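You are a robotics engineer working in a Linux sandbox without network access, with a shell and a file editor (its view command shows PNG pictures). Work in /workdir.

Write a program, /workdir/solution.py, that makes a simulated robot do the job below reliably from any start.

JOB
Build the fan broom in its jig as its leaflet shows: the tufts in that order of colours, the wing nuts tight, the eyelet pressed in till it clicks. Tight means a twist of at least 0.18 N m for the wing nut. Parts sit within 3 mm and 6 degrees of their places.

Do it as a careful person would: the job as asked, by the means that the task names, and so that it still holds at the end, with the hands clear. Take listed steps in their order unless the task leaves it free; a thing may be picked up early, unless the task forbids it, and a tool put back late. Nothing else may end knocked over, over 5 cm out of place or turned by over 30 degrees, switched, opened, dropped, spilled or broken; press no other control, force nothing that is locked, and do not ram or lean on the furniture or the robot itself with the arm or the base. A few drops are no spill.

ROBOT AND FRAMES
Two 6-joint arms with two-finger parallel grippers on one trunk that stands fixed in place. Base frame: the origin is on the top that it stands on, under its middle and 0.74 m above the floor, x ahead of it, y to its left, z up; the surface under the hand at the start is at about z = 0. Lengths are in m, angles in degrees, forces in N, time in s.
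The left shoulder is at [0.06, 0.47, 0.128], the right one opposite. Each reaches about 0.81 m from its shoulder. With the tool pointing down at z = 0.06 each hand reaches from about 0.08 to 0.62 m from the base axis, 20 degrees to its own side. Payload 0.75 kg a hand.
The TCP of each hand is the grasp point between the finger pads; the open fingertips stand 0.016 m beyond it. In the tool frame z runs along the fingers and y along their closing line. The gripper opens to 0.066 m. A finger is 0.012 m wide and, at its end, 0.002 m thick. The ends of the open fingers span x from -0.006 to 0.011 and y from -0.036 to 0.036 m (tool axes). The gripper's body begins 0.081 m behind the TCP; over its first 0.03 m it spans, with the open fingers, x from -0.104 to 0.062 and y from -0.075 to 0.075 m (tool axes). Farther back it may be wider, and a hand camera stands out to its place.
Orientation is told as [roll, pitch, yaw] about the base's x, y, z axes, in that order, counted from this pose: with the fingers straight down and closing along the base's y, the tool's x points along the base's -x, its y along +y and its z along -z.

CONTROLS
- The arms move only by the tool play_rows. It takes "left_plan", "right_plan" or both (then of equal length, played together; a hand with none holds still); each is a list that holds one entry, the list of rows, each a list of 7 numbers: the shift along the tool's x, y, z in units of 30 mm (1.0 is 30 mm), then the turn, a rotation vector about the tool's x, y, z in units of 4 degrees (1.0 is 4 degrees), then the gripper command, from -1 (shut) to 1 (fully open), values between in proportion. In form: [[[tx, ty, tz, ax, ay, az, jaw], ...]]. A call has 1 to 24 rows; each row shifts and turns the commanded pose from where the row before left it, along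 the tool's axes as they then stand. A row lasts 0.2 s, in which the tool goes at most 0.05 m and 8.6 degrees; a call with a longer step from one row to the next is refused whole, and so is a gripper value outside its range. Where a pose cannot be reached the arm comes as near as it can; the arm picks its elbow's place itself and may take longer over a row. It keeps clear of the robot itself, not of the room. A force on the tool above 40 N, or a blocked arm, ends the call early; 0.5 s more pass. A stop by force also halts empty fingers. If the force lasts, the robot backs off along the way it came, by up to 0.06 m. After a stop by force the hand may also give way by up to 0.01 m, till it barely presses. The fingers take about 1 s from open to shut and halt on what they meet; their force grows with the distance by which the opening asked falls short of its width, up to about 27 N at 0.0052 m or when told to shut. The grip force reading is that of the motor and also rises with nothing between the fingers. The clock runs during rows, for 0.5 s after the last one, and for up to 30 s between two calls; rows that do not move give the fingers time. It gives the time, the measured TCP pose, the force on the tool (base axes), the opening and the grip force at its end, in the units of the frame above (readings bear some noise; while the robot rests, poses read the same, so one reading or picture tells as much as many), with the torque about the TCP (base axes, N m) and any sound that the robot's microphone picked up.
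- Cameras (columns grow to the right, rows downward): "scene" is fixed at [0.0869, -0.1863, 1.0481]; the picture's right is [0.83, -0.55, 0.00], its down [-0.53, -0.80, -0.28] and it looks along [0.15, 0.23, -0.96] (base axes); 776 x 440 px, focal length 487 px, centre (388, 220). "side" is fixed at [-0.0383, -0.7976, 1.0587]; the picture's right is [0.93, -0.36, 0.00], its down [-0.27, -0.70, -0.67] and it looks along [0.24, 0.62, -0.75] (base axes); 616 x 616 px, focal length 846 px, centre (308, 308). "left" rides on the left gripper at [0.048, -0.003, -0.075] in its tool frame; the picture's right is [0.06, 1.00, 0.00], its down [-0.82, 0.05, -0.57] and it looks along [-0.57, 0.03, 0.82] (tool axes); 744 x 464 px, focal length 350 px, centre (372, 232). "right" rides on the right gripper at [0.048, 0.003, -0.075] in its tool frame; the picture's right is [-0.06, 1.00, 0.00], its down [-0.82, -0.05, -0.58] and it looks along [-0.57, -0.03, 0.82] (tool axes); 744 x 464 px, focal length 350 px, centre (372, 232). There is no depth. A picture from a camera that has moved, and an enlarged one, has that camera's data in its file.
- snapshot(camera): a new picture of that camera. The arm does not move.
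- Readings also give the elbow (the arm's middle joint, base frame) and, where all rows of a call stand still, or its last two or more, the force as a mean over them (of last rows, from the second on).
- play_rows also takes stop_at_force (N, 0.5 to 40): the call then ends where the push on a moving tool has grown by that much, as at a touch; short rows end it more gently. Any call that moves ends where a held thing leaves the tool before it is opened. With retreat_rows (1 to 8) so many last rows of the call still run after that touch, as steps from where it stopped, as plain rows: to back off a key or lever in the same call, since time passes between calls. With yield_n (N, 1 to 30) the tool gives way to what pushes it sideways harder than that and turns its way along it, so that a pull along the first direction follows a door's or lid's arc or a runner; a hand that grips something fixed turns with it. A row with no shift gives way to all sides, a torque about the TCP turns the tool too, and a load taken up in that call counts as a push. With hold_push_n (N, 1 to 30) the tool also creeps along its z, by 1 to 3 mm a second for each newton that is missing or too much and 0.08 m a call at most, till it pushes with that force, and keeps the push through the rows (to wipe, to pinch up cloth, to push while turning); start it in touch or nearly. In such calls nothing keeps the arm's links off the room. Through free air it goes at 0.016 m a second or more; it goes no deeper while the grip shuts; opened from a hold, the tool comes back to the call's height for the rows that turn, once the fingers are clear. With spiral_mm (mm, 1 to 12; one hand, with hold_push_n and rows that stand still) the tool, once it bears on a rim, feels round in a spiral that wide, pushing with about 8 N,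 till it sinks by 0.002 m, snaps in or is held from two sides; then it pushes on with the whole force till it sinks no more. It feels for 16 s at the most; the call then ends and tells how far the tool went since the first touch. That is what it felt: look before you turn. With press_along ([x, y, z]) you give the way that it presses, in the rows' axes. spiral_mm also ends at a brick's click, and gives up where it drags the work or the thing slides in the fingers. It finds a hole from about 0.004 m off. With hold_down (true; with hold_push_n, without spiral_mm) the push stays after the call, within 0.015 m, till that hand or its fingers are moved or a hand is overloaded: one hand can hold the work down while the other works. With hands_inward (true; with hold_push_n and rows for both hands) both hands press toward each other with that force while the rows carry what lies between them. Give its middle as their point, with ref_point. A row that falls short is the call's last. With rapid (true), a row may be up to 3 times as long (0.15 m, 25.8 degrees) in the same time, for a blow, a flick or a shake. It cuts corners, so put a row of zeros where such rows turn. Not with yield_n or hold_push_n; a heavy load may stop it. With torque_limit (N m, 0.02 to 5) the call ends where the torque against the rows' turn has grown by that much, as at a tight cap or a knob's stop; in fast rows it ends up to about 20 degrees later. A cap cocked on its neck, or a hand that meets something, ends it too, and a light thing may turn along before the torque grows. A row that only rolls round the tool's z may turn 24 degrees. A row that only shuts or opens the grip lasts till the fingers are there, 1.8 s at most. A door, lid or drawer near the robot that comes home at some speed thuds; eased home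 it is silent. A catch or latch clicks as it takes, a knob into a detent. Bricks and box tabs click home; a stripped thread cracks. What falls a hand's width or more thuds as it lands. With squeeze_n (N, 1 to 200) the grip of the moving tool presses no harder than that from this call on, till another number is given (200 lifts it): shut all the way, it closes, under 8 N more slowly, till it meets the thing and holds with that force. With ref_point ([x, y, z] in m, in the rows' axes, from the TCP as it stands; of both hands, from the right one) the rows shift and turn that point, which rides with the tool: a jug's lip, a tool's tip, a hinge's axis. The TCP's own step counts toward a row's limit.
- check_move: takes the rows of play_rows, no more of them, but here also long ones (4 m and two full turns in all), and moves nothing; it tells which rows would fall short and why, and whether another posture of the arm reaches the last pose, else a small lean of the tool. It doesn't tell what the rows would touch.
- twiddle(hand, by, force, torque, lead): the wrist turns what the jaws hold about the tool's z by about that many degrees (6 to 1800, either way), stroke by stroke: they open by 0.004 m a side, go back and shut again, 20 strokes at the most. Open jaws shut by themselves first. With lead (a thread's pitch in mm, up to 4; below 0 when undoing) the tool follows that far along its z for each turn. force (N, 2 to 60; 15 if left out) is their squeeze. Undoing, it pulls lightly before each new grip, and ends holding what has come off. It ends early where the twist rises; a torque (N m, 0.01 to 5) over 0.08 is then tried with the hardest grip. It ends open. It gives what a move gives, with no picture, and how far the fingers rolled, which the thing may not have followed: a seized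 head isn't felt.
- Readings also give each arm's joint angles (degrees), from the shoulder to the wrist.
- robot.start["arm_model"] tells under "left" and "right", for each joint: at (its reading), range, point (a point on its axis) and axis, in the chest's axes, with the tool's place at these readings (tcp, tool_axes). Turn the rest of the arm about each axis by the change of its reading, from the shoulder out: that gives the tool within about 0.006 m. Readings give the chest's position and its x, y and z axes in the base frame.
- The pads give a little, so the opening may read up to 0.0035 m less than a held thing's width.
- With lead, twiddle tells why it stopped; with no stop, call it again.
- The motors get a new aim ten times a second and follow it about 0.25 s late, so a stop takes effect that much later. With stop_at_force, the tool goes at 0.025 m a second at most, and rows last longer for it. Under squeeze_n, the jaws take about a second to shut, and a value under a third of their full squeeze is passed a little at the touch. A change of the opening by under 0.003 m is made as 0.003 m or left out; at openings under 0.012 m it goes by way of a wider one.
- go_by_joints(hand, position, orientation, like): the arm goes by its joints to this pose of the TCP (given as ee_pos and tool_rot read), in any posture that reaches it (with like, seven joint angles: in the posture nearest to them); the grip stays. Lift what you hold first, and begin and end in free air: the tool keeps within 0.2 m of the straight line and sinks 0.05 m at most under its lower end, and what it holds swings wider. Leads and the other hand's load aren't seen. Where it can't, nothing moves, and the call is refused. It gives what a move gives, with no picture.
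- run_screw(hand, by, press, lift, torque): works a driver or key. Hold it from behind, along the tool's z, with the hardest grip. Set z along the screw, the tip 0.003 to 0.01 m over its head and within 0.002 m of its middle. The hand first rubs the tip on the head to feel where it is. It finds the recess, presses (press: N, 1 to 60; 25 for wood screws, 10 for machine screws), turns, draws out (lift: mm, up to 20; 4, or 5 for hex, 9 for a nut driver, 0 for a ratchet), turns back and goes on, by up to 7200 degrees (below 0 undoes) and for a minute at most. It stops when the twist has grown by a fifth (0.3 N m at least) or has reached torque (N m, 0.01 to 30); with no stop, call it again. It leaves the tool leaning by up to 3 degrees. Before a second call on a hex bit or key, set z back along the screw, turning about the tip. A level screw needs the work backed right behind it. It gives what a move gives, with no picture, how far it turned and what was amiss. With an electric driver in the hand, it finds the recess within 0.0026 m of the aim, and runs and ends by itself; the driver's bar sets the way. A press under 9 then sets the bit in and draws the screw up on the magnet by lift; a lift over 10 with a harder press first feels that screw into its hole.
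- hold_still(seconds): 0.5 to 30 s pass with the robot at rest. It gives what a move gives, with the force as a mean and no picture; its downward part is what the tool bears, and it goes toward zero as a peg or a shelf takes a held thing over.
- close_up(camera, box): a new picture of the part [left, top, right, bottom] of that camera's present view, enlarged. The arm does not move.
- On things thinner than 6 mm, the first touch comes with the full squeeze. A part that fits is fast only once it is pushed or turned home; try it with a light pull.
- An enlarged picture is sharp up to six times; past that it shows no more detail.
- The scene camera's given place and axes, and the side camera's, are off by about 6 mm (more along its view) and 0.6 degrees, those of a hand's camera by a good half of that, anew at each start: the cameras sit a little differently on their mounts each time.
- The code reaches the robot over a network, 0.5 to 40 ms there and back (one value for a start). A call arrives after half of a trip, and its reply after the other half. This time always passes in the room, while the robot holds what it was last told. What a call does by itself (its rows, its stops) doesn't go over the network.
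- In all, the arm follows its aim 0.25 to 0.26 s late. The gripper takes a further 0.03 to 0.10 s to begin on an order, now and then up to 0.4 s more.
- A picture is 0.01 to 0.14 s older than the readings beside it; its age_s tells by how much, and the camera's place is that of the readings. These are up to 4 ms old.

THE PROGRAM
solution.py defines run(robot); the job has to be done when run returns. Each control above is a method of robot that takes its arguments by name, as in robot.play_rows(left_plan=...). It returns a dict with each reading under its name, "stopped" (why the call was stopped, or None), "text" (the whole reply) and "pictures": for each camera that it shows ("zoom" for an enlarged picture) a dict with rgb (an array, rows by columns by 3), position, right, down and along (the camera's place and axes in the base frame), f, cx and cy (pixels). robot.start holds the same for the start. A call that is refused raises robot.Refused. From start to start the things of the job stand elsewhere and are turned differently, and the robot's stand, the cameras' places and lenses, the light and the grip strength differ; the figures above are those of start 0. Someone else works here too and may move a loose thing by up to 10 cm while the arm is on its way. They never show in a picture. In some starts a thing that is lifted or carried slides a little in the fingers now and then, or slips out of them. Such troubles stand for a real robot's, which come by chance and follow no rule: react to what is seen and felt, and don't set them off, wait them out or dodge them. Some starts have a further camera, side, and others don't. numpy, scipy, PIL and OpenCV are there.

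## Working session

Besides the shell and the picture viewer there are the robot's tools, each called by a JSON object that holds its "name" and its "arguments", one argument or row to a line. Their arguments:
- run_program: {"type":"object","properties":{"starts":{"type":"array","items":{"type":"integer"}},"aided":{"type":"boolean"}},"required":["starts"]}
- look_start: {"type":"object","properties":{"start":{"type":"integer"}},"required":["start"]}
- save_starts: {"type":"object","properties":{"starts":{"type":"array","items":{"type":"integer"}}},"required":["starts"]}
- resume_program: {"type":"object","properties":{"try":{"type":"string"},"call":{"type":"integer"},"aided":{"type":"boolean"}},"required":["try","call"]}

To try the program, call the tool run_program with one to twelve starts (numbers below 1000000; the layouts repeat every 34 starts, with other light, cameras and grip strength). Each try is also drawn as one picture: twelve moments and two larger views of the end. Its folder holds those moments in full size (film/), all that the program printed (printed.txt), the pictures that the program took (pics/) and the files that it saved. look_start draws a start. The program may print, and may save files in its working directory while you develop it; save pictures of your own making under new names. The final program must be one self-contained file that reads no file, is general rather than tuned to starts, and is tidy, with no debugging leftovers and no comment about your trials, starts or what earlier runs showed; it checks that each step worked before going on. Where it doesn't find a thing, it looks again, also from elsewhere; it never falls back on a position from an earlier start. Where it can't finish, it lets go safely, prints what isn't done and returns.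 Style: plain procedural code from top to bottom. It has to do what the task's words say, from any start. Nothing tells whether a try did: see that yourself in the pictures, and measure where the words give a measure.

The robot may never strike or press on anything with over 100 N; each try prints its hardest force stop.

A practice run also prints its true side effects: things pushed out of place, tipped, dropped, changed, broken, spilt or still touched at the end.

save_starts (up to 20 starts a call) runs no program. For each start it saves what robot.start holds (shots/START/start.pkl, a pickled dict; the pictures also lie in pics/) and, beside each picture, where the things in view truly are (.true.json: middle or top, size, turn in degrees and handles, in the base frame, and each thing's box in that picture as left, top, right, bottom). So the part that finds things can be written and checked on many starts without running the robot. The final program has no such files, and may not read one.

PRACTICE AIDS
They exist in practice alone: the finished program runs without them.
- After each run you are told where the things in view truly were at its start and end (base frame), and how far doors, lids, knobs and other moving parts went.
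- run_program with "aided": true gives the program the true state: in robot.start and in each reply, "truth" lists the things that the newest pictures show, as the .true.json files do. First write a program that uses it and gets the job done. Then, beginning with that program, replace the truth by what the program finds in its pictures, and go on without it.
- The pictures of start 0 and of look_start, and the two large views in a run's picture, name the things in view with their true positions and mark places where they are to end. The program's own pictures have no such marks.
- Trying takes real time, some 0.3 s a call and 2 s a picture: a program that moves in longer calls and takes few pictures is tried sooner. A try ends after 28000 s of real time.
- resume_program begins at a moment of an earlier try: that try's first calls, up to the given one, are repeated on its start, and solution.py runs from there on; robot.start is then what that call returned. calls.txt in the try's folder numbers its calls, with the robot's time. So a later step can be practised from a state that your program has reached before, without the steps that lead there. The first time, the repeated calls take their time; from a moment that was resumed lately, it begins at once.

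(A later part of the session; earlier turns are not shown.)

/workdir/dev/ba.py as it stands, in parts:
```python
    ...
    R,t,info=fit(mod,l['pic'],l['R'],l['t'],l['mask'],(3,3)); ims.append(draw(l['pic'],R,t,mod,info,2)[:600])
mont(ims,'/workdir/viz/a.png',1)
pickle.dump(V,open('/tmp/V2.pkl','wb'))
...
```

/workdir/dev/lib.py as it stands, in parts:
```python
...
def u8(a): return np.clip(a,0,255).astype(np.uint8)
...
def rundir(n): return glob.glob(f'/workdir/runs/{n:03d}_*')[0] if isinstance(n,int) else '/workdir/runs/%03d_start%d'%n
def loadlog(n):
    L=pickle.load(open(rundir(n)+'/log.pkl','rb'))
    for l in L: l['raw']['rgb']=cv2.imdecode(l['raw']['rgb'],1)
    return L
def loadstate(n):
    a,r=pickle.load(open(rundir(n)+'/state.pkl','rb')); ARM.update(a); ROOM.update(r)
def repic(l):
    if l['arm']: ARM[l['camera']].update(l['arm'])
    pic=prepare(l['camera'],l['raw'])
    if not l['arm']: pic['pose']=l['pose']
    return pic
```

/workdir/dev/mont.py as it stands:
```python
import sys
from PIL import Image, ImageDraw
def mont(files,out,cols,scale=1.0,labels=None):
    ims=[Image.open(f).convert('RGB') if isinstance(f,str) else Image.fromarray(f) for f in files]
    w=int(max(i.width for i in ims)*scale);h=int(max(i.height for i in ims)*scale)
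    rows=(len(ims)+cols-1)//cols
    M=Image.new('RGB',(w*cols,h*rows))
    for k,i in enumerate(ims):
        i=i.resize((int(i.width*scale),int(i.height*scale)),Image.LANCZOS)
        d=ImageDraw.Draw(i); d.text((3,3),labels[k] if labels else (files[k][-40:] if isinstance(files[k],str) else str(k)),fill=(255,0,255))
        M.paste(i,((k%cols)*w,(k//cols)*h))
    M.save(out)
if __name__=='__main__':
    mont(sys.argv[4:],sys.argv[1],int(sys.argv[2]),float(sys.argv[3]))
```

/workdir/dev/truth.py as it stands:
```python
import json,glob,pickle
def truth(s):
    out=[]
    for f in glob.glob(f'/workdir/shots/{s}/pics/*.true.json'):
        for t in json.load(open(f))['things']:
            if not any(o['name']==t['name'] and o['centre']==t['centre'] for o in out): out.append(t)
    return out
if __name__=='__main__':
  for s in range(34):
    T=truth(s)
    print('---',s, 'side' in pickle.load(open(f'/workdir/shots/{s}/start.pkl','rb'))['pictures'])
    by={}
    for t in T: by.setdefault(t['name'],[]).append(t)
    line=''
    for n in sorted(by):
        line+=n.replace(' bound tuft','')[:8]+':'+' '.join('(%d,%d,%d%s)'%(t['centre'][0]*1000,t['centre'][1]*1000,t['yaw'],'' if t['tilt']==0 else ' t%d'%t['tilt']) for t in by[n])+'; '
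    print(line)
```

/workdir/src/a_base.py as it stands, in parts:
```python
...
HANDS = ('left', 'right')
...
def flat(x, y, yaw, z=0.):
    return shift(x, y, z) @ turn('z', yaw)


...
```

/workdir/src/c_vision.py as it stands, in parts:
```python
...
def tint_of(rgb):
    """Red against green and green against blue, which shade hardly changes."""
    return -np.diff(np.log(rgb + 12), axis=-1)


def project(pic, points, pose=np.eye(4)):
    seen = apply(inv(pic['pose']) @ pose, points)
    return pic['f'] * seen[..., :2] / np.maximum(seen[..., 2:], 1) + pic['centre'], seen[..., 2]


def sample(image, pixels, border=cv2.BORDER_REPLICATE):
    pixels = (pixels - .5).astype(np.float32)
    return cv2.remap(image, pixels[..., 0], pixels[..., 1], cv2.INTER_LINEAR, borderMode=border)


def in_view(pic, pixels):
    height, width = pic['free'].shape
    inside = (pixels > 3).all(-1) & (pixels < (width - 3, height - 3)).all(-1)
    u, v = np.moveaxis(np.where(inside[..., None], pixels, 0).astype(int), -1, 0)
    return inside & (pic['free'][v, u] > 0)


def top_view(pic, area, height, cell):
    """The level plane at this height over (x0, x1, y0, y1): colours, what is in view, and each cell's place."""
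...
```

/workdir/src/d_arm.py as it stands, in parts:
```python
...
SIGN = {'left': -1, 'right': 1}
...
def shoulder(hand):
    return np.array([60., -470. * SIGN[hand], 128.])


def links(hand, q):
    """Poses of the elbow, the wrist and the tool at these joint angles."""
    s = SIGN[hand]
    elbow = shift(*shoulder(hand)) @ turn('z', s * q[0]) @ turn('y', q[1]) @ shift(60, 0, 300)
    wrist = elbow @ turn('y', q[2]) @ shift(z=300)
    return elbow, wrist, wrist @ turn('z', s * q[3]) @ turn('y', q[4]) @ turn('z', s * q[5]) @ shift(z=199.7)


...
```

View /workdir/viz/cu_nut.png

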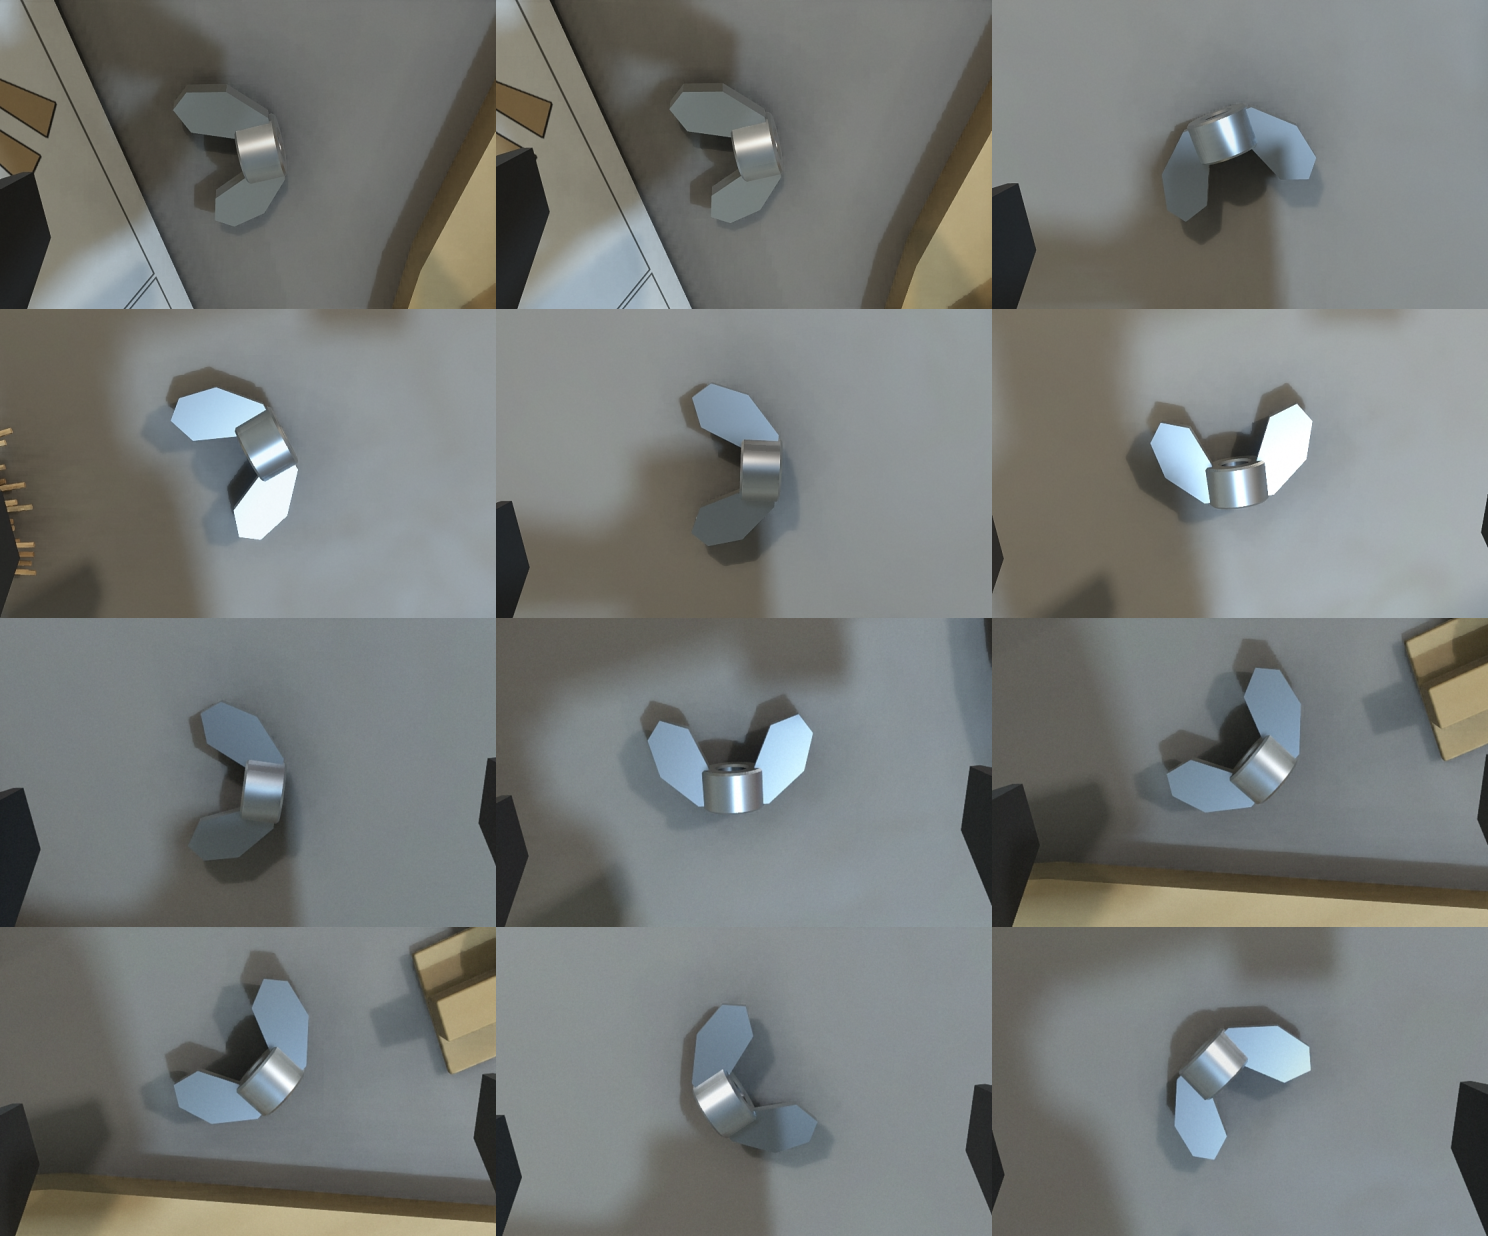

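View /workdir/viz/cu_washer.png

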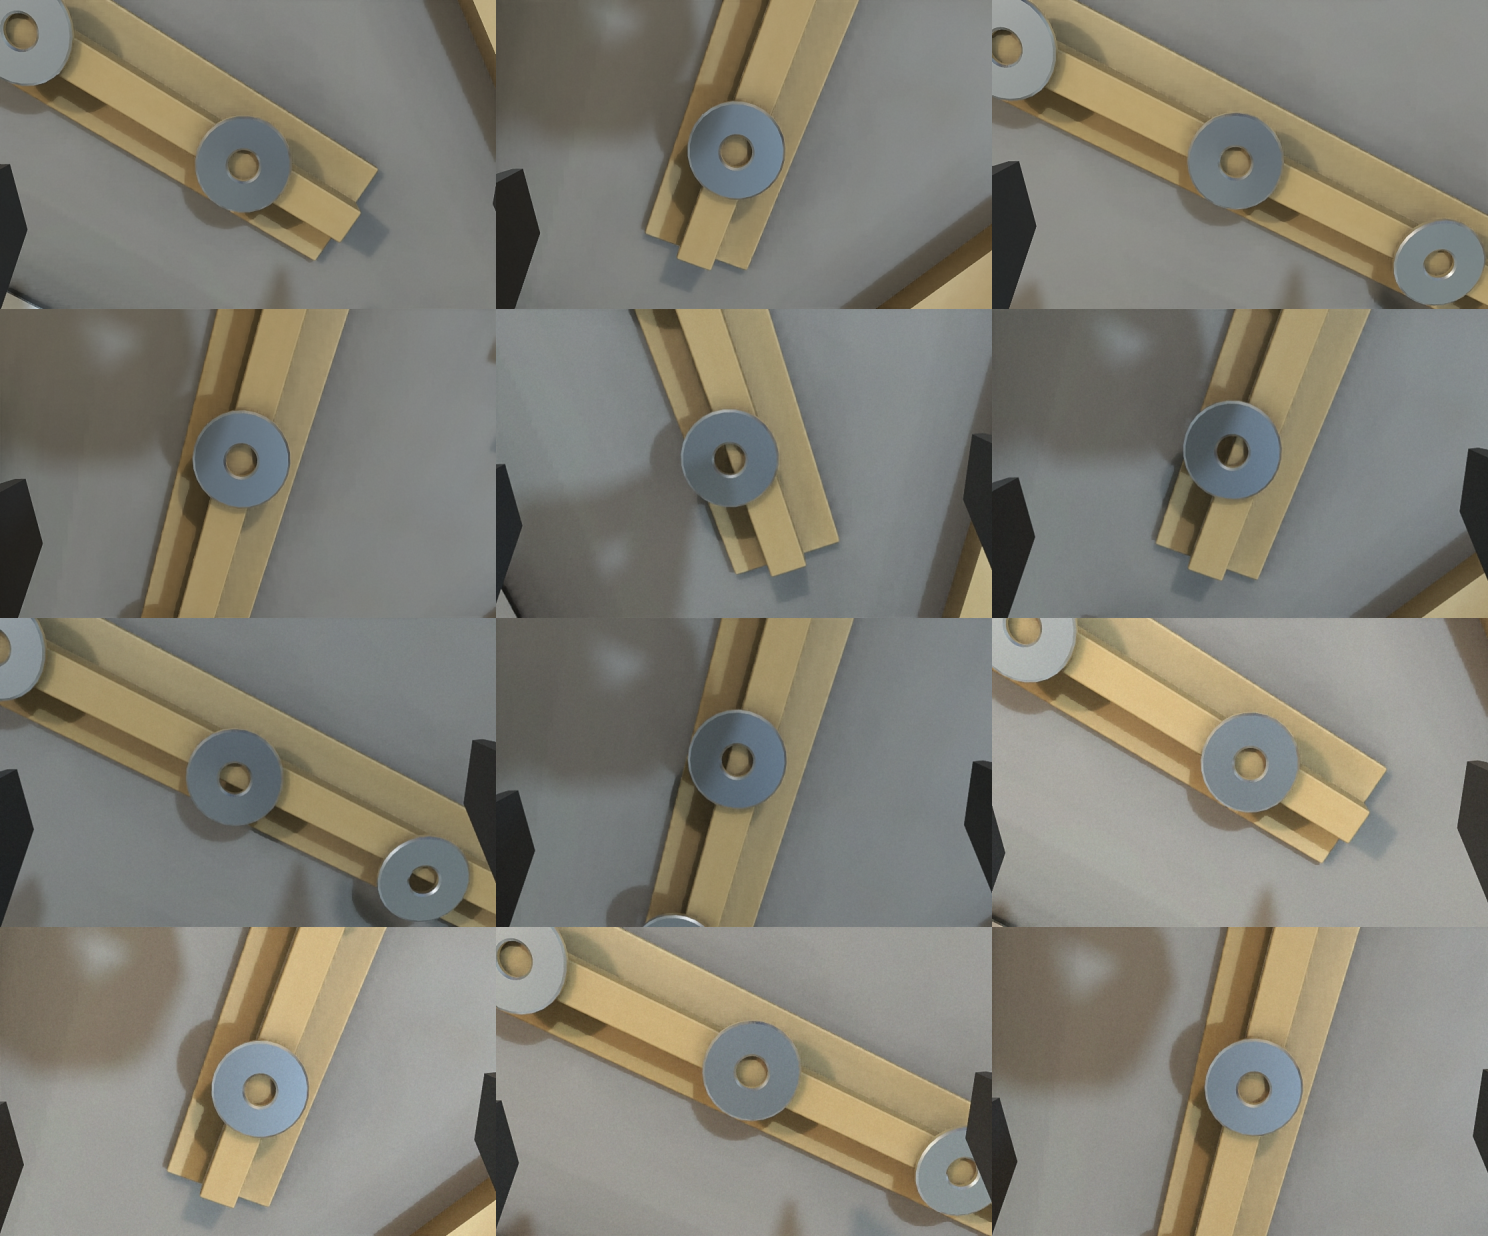

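View /workdir/viz/cu_eyelet.png

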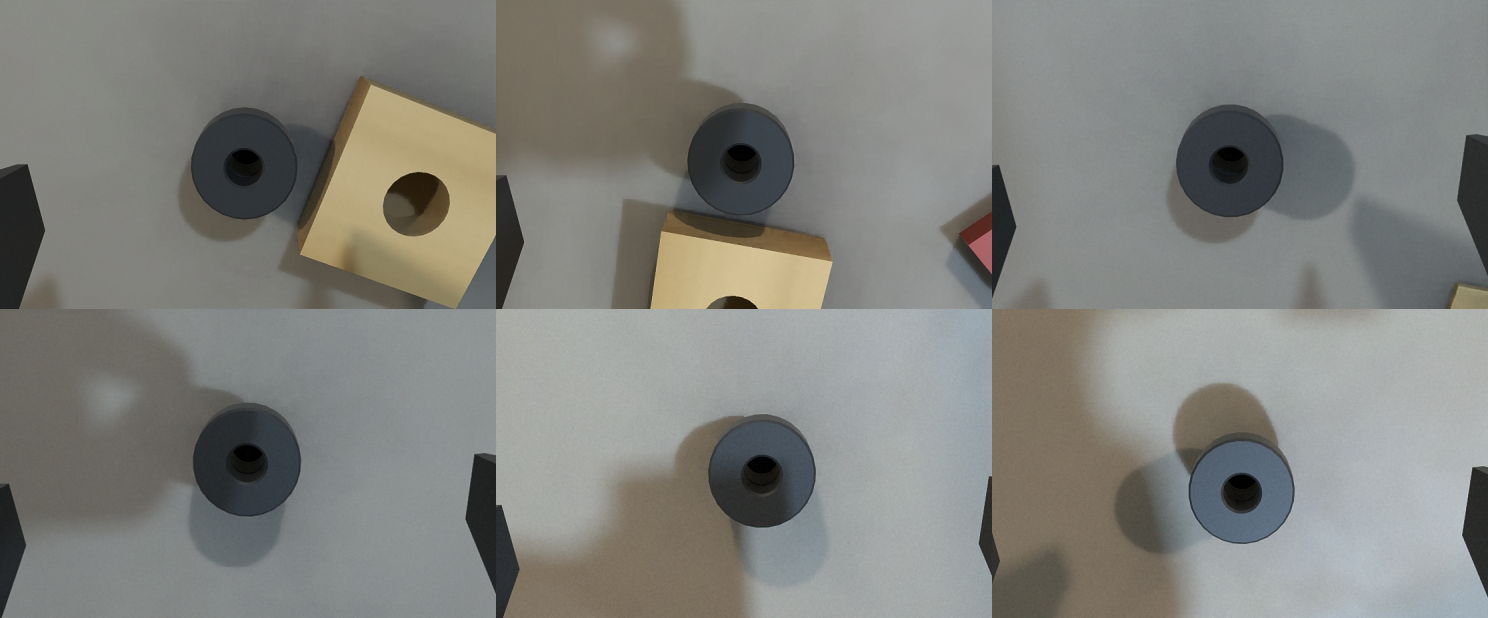

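View /workdir/start0/pics/000_side.png

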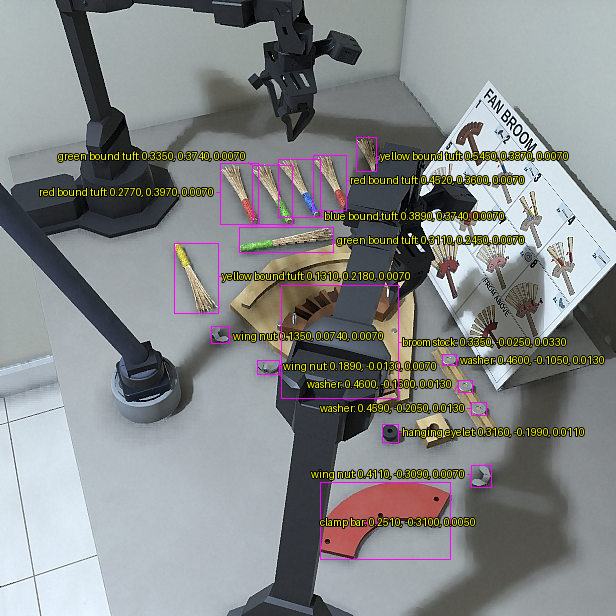

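```bash
cd /workdir; cat > /tmp/sag.py <<'E'
exec(open('/workdir/dev/lib.py').read())
for run in [(12,2),(12,15),(12,20),(12,24)]:
    C=pickle.load(open(rundir(run)+'/calls.pkl','rb'))
    for h in HANDS:
        rows=[];prev=None
        for c in C:
            q,s=c[2][h]
            if h in c[3] and prev is not None and not c[4]:
                e,w,t=links(h,q); sh=shoulder(h); b=np.radians(SIGN[h]*q[0]); u=np.array([np.cos(b),np.sin(b),0])
                rows.append(np.r_[s-q,(e[:3,3]-sh)@u,(w[:3,3]-e[:3,3])@u,t[:3,2]@u, np.sign(q-prev),q])
            prev=q
        R=np.array(rows)
        print(run,h,len(R))
        for j,cols in ((1,[6,7,8]),(2,[7,8]),(4,[8])):
            A=np.c_[np.ones(len(R)),R[:,cols]/[300 if c<8 else 1 for c in cols]]
            x=np.linalg.lstsq(A,R[:,j],rcond=None)[0]; print('  j',j,x,'res',np.std(R[:,j]-A@x).round(2),'raw',R[:,j].mean().round(2),R[:,j].std().round(2))
        if run==(12,2) and h=='right': print(R[:,:15])
E
python3 /tmp/sag.py
```

```text
(12, 2) left 22
  j 1 [ 16.13  -0.19 -17.38   0.28] res 0.63 raw -0.9 0.69
  j 2 [-20.48  20.9   -1.45] res 0.63 raw 0.0 0.74
  j 4 [-0.27  0.1 ] res 0.37 raw -0.28 0.37
(12, 2) right 29
  j 1 [-3.34 -0.39  2.72 -0.46] res 0.66 raw -0.84 0.68
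  j 2 [ 6.53 -7.08  0.36] res 0.73 raw -0.32 0.77
  j 4 [-0.24 -0.83] res 0.38 raw -0.19 0.39
[[ -0.12  -1.04   0.18  -0.02  -0.44  -0.25 -39.13 298.84   0.01  -1.    -1.     1.    -1.    -1.    -1.  ]
 [ -0.06  -0.61  -0.42  -0.03  -0.37   0.27 156.03 297.59   0.09   1.     1.    -1.    -1.    -1.     1.  ]
 [ -0.2   -0.23  -1.11  -0.02   0.02  -0.53 250.19 297.24  -0.01  -1.     1.    -1.    -1.     1.    -1.  ]
 [  0.01  -1.14   0.24   0.11  -0.47   0.15 265.38 293.39  -0.01   1.     1.    -1.    -1.     1.     1.  ]
 [ -0.22  -1.65  -0.61   0.04   0.01  -0.27 229.69 299.97  -0.01  -1.    -1.     1.     1.    -1.    -1.  ]
 [ -0.25  -0.36  -0.68   0.1    0.24   0.02 -42.76 298.92   0.02  -1.    -1.     1.     1.     1.    -1.  ]
 [ -0.1   -0.2   -0.94   0.04  -0.01   0.4  155.94 282.72  -0.01  -1.     1.    -1.    -1.     1.     1.  ]
 [ -0.05  -0.65  -0.39  -0.07  -0.19  -0.2  157.63 282.96  -0.01   1.     1.    -1.     1.    -1.     1.  ]
 [ -0.12  -0.64   0.52  -0.36  -0.44  -0.34 158.45 286.11  -0.06  -1.     1.     1.    -1.    -1.    -1.  ]
 [  0.02  -1.25   0.83  -0.27  -0.69   0.31 159.37 285.93  -0.06   1.     1.    -1.    -1.     1.    -1.  ]
 [  0.24  -1.17   0.79  -0.02  -0.62   0.14 -48.53 295.19  -0.1    1.    -1.     1.     1.    -1.     1.  ]
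 [  0.14  -0.16  -0.63   0.34  -0.3    0.07  50.41 296.    -0.08   1.     1.    -1.     1.    -1.     1.  ]
 [  1.03  -1.06   0.22   0.1   -0.07   0.4  -49.12 295.61  -0.1    1.    -1.     1.    -1.     1.    -1.  ]
 [  0.41   0.13  -0.33   0.26  -0.48   0.25 -47.97 296.07  -0.11  -1.     1.     1.    -1.     1.     1.  ]
 [  0.1   -0.06   0.14  -0.15  -0.79  -0.57 -36.94 299.04   0.     1.     1.     1.    -1.    -1.    -1.  ]
 [ -0.13  -0.1   -1.26   0.08  -0.27  -0.43 280.21 298.73   0.12   1.     1.    -1.     1.    -1.    -1.  ]
 [ -0.22  -1.39  -1.92  -0.16   0.6   -0.06 279.98 299.26   0.11  -1.    -1.     1.    -1.    -1.    -1.  ]
 [ -0.22  -1.25   0.06  -0.24  -0.27   0.1   94.79 269.72  -0.17   1.    -1.     1.    -1.    -1.     1.  ]
 [  0.05  -1.27   0.34  -0.26  -0.63  -0.24  69.9  266.67  -0.04   1.    -1.     1.    -1.    -1.    -1.  ]
 [  0.02   0.53  -2.67   0.35   1.08   0.02 284.31 296.14  -0.18  -1.     1.    -1.     1.     1.     1.  ]
 [  0.03  -2.24   0.07  -0.14  -0.35  -0.51 253.87 299.73  -0.05   1.    -1.     1.    -1.    -1.    -1.  ]
 [ -0.28  -1.83  -0.52   0.17   0.1    0.24 252.39 299.71  -0.18  -1.    -1.     1.     1.     1.     1.  ]
 [ -0.06  -2.03  -0.09  -0.01  -0.29  -0.35 227.1  296.48  -0.05   1.    -1.     1.    -1.    -1.    -1.  ]
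 [  0.27  -1.11   0.16   0.13  -0.1    0.26   8.68 261.99  -0.16   1.    -1.     1.     1.    -1.     1.  ]
 [  0.32  -1.01   0.42  -0.36  -0.41  -0.13 -20.08 263.01  -0.04   1.    -1.     1.    -1.    -1.    -1.  ]
 [ -0.42  -0.03  -0.73   0.24   0.09   0.29   3.51 285.65  -0.17  -1.     1.    -1.     1.     1.     1.  ]
 [ -0.    -1.     0.12  -0.28  -0.27  -0.38 -19.76 286.67  -0.03   1.    -1.     1.    -1.    -1.    -1.  ]
 [ -0.35  -0.12  -1.11  -0.01   0.17   0.03 159.13 282.35  -0.18  -1.     1.    -1.     1.     1.     1.  ]
 [  0.07  -1.52   0.11  -0.15  -0.46  -0.25 135.24 278.25  -0.04   1.    -1.     1.    -1.    -1.    -1.  ]]
(12, 15) left 23
  j 1 [-7.19  0.29  6.82  3.64] res 1.01 raw -0.53 1.13
  j 2 [ 10.49 -11.81  -7.44] res 1.99 raw -0.85 2.19
  j 4 [0.42 3.92] res 1.32 raw 0.3 1.4
(12, 15) right 30
  j 1 [-2.73 -0.27  2.33  1.22] res 0.8 raw -0.65 0.81
  j 2 [ 5.99 -6.97 -2.18] res 0.85 raw -0.66 0.91
  j 4 [0.05 1.78] res 0.35 raw -0.05 0.38
(12, 20) left 26
  j 1 [ 0.12 -0.42 -0.84 -3.52] res 0.74 raw -0.82 0.9
  j 2 [ 0.42 -0.91  2.24] res 0.75 raw -0.49 0.8
  j 4 [-0.01 -1.26] res 0.45 raw 0.0 0.48
(12, 20) right 25
  j 1 [-1.77  0.22  1.   -1.  ] res 0.57 raw -0.69 0.59
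  j 2 [ 1.76 -1.92  3.23] res 0.57 raw -0.27 0.67
  j 4 [-0.4  -2.94] res 0.35 raw -0.22 0.45
(12, 24) left 22
  j 1 [ 10.75   0.56 -11.69  -2.56] res 0.52 raw -0.48 0.63
  j 2 [-17.65  17.34  -1.33] res 0.84 raw -0.65 0.89
  j 4 [ 0.12 -0.02] res 0.47 raw 0.12 0.47
(12, 24) right 28
  j 1 [-6.65  0.09  6.22  0.46] res 1.09 raw -0.62 1.11
  j 2 [ 7.61 -8.36  1.26] res 0.86 raw -0.53 0.91
  j 4 [-0.13 -1.28] res 0.8 raw -0.06 0.81
```

```bash
cd /workdir; cat > /tmp/v2.py <<'E'
exec(open('/workdir/dev/lib.py').read())
out=[]
for s,ks in ((2,(3,5)),(15,(1,2))):
    L=loadlog((12,s)); loadstate((12,s))
    N=[l for l in L if l['tag']=='nut']
    for k in ks:
        l=N[k]; pic=repic(l); t=l['note']['thing']; P=flat(t['centre'][0]*1000,t['centre'][1]*1000,t['yaw'])
        pic['pose']=inv(P)@pic['pose']; print(t['yaw'],pic['pose'][:3,3])
        rgb,seen,pl=top_view(pic,(-25,25,-20,20),8.5,1/14)
        im=u8(rgb).copy()
        for x in range(-25,26,5): cv2.line(im,(int((x+25)*14),0),(int((x+25)*14),560),(255,255,0) if x else (255,0,0),1)
        for y in range(-20,21,5): cv2.line(im,(0,int((y+20)*14)),(700,int((y+20)*14)),(255,255,0) if y else (255,0,0),1)
        out.append(im[:560,:700])
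cv2.imwrite('viz/a.png',np.vstack([np.hstack(out[:2]),np.hstack(out[2:])])[...,::-1])
E
python3 /tmp/v2.py
```

```text
-175.0 [-27.18  16.39 168.07]
68.0 [ -4.56 -32.06 168.9 ]
64.0 [ -4.05 -31.97 162.4 ]
114.0 [-30.18 -18.6  162.5 ]
```

View /workdir/viz/a.png

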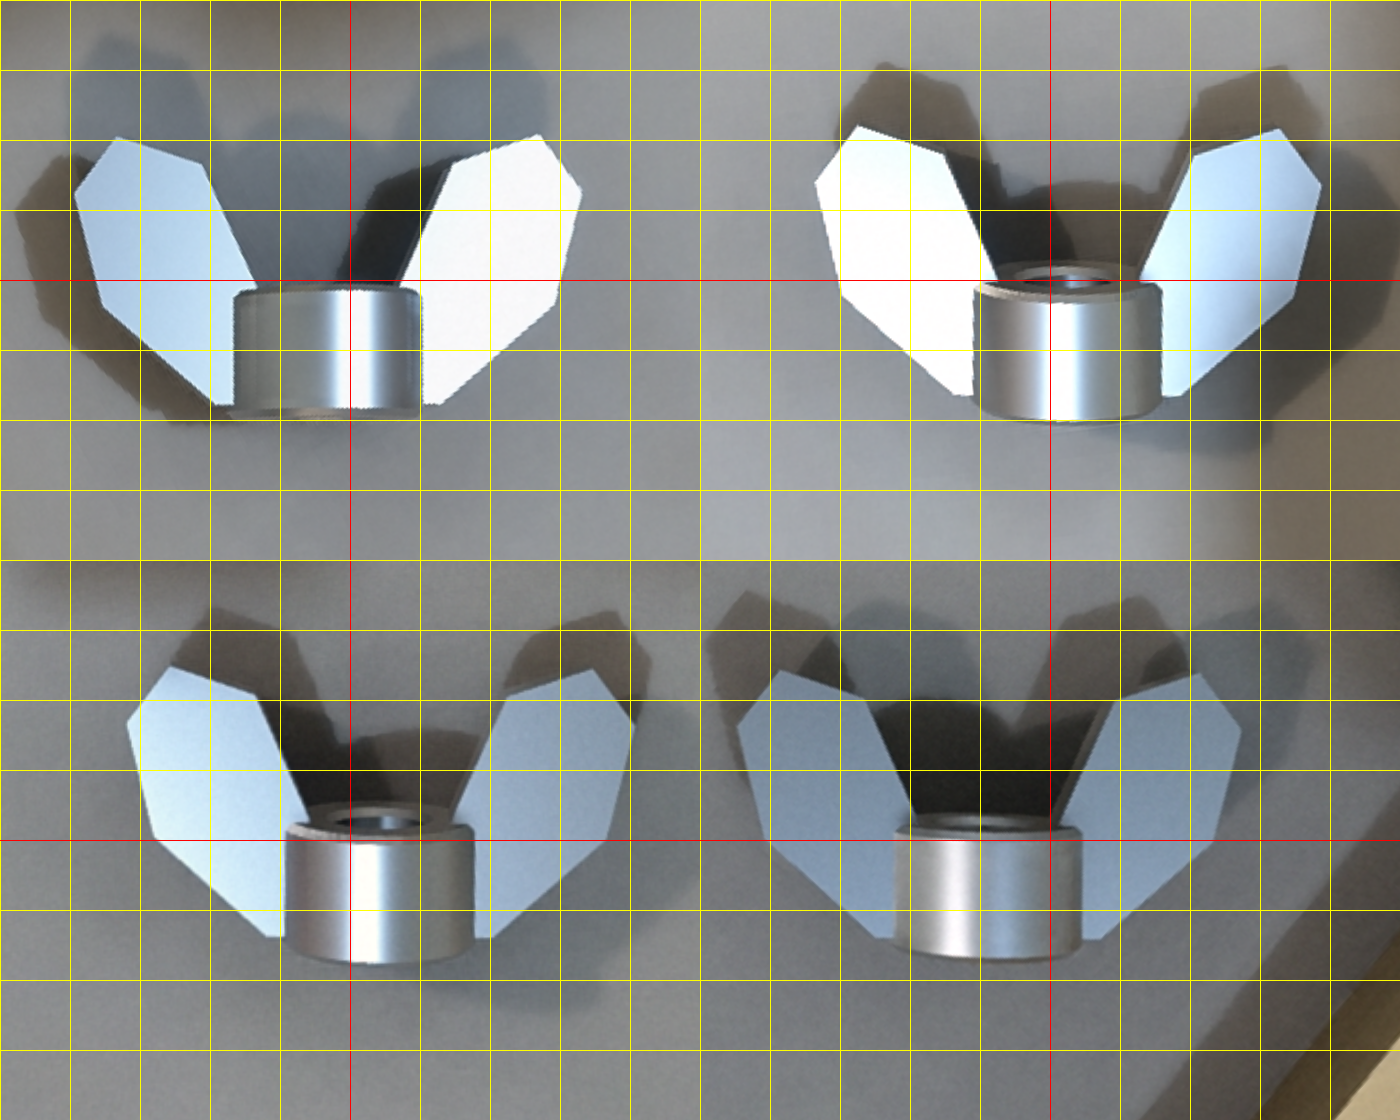

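```bash
cd /workdir; cat > /tmp/v2.py <<'E'
exec(open('/workdir/dev/lib.py').read())
out=[]
for s,ks in ((2,(0,2)),(15,(1,2)),(20,(0,)),(24,(2,))):
    L=loadlog((12,s)); loadstate((12,s))
    N=[l for l in L if l['tag']=='tuft']
    for k in ks:
        l=N[k]; pic=repic(l); t=l['note']['thing']; P=flat(t['centre'][0]*1000,t['centre'][1]*1000,t['yaw'])
        pic['pose']=inv(P)@pic['pose']; print(t['name'],t['yaw'],pic['pose'][:3,3])
        rgb,seen,pl=top_view(pic,(-95,95,-25,25),7,1/4)
        im=u8(rgb).copy()
        for x in range(-90,91,10): cv2.line(im,(int((x+95)*4),0),(int((x+95)*4),12),(255,255,0) if x else (255,0,0),1)
        out.append(im[:200,:760])
a=np.vstack([np.hstack(out[i:i+2]) for i in (0,2,4)])
out=[]
for s,ks in ((2,(0,)),(15,(1,))):
    L=loadlog((12,s)); loadstate((12,s))
    N=[l for l in L if l['tag']=='bar']
    for k in ks:
        l=N[k]; pic=repic(l); t=l['note']['thing']; P=flat(t['centre'][0]*1000,t['centre'][1]*1000,t['yaw']+90)
        pic['pose']=inv(P)@pic['pose']; print(t['name'],t['yaw'],pic['pose'][:3,3])
        rgb,seen,pl=top_view(pic,(-126.6,126.6,-60,60),9,1/3)
        im=u8(rgb).copy()
        out.append(im[:360,:760])
cv2.imwrite('viz/a.png',np.vstack([a,np.hstack(out)])[...,::-1])
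E
python3 /tmp/v2.py
```

```text
red bound tuft -149.0 [ 39.43 -25.04 227.78]
red bound tuft -90.0 [ -8.97 -42.69 225.42]
yellow bound tuft -88.0 [ 45.42 -11.41 218.41]
red bound tuft -88.0 [-24.74 -39.65 225.03]
blue bound tuft -87.0 [-19.62 -44.17 222.35]
yellow bound tuft -179.0 [-19.    39.08 220.71]
clamp bar -78.0 [-43.17 -13.5  222.06]
clamp bar -100.0 [ 41.25 -18.52 222.67]
```

View /workdir/viz/a.png

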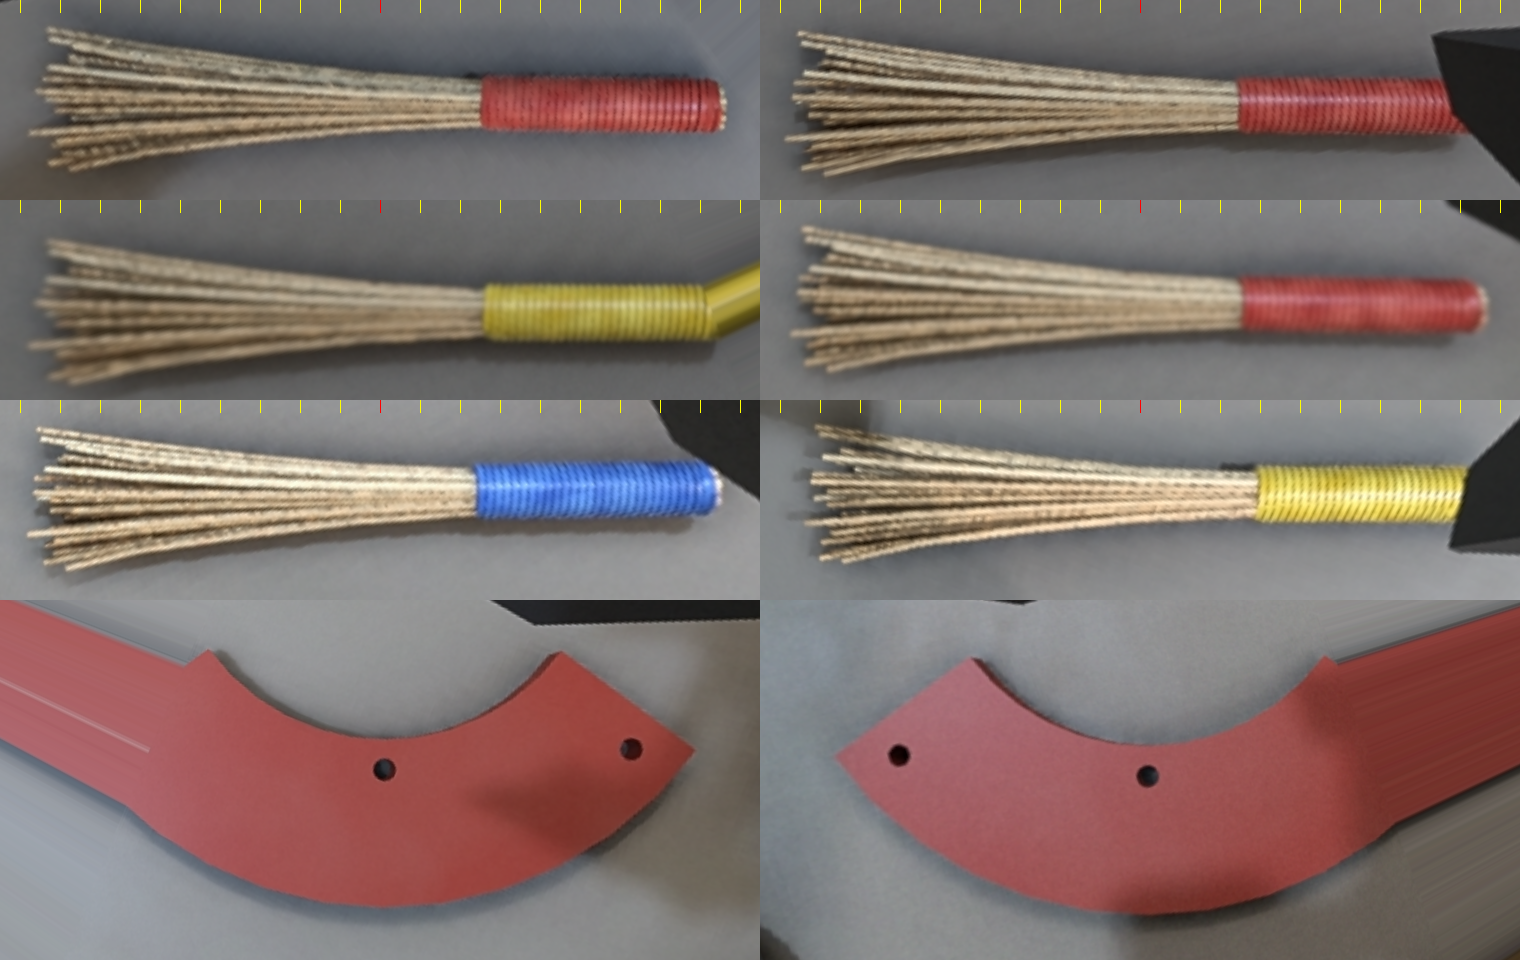

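```bash
cd /workdir; cat > /tmp/t.py <<'E'
exec(open('/workdir/dev/lib.py').read())
from collections import defaultdict
D=defaultdict(list)
for s in (2,15,20,24):
    L=loadlog((12,s)); loadstate((12,s))
    for l in L:
        if l['tag'] not in('sweep','tuft','bar'): continue
        pic=repic(l)
        for t in l['truth']:
            if 'tuft' not in t['name']: continue
            P=flat(t['centre'][0]*1000,t['centre'][1]*1000,t['yaw'],10)
            for nm,xs in ((t['name'],np.arange(35,75,4)),('straw',np.arange(-30,15,4))):
                px,d=project(pic,np.c_[xs,xs*0,xs*0],P)
                if in_view(pic,px).all() and d.min()>20:
                    c=np.median(sample(pic['rgb'],px[None])[0],0); D[nm].append(np.r_[tint_of(c),c])
for k,v in D.items(): v=np.array(v); print(k,len(v),np.percentile(v,[5,50,95],axis=0).round(2).tolist())
E
python3 /tmp/t.py
```

```text
red bound tuft 52 [[0.46, -0.05, 132.64, 59.66, 54.55], [0.67, 0.06, 172.4, 82.91, 79.0], [0.77, 0.11, 223.58, 129.33, 135.07]]
straw 163 [[0.05, 0.11, 126.8, 105.5, 76.59], [0.11, 0.18, 173.86, 155.65, 129.98], [0.18, 0.26, 214.3, 195.67, 169.77]]
yellow bound tuft 45 [[0.05, 0.49, 134.41, 119.22, 48.5], [0.07, 0.74, 185.31, 169.88, 80.76], [0.11, 0.82, 247.99, 235.81, 142.51]]
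blue bound tuft 32 [[-0.42, -0.5, 51.39, 77.65, 131.38], [-0.35, -0.47, 75.61, 105.95, 174.1], [-0.24, -0.39, 88.13, 128.5, 214.48]]
green bound tuft 53 [[-0.4, 0.39, 63.76, 95.69, 41.73], [-0.34, 0.6, 110.26, 152.35, 81.94], [-0.26, 0.76, 142.8, 204.46, 116.95]]
```

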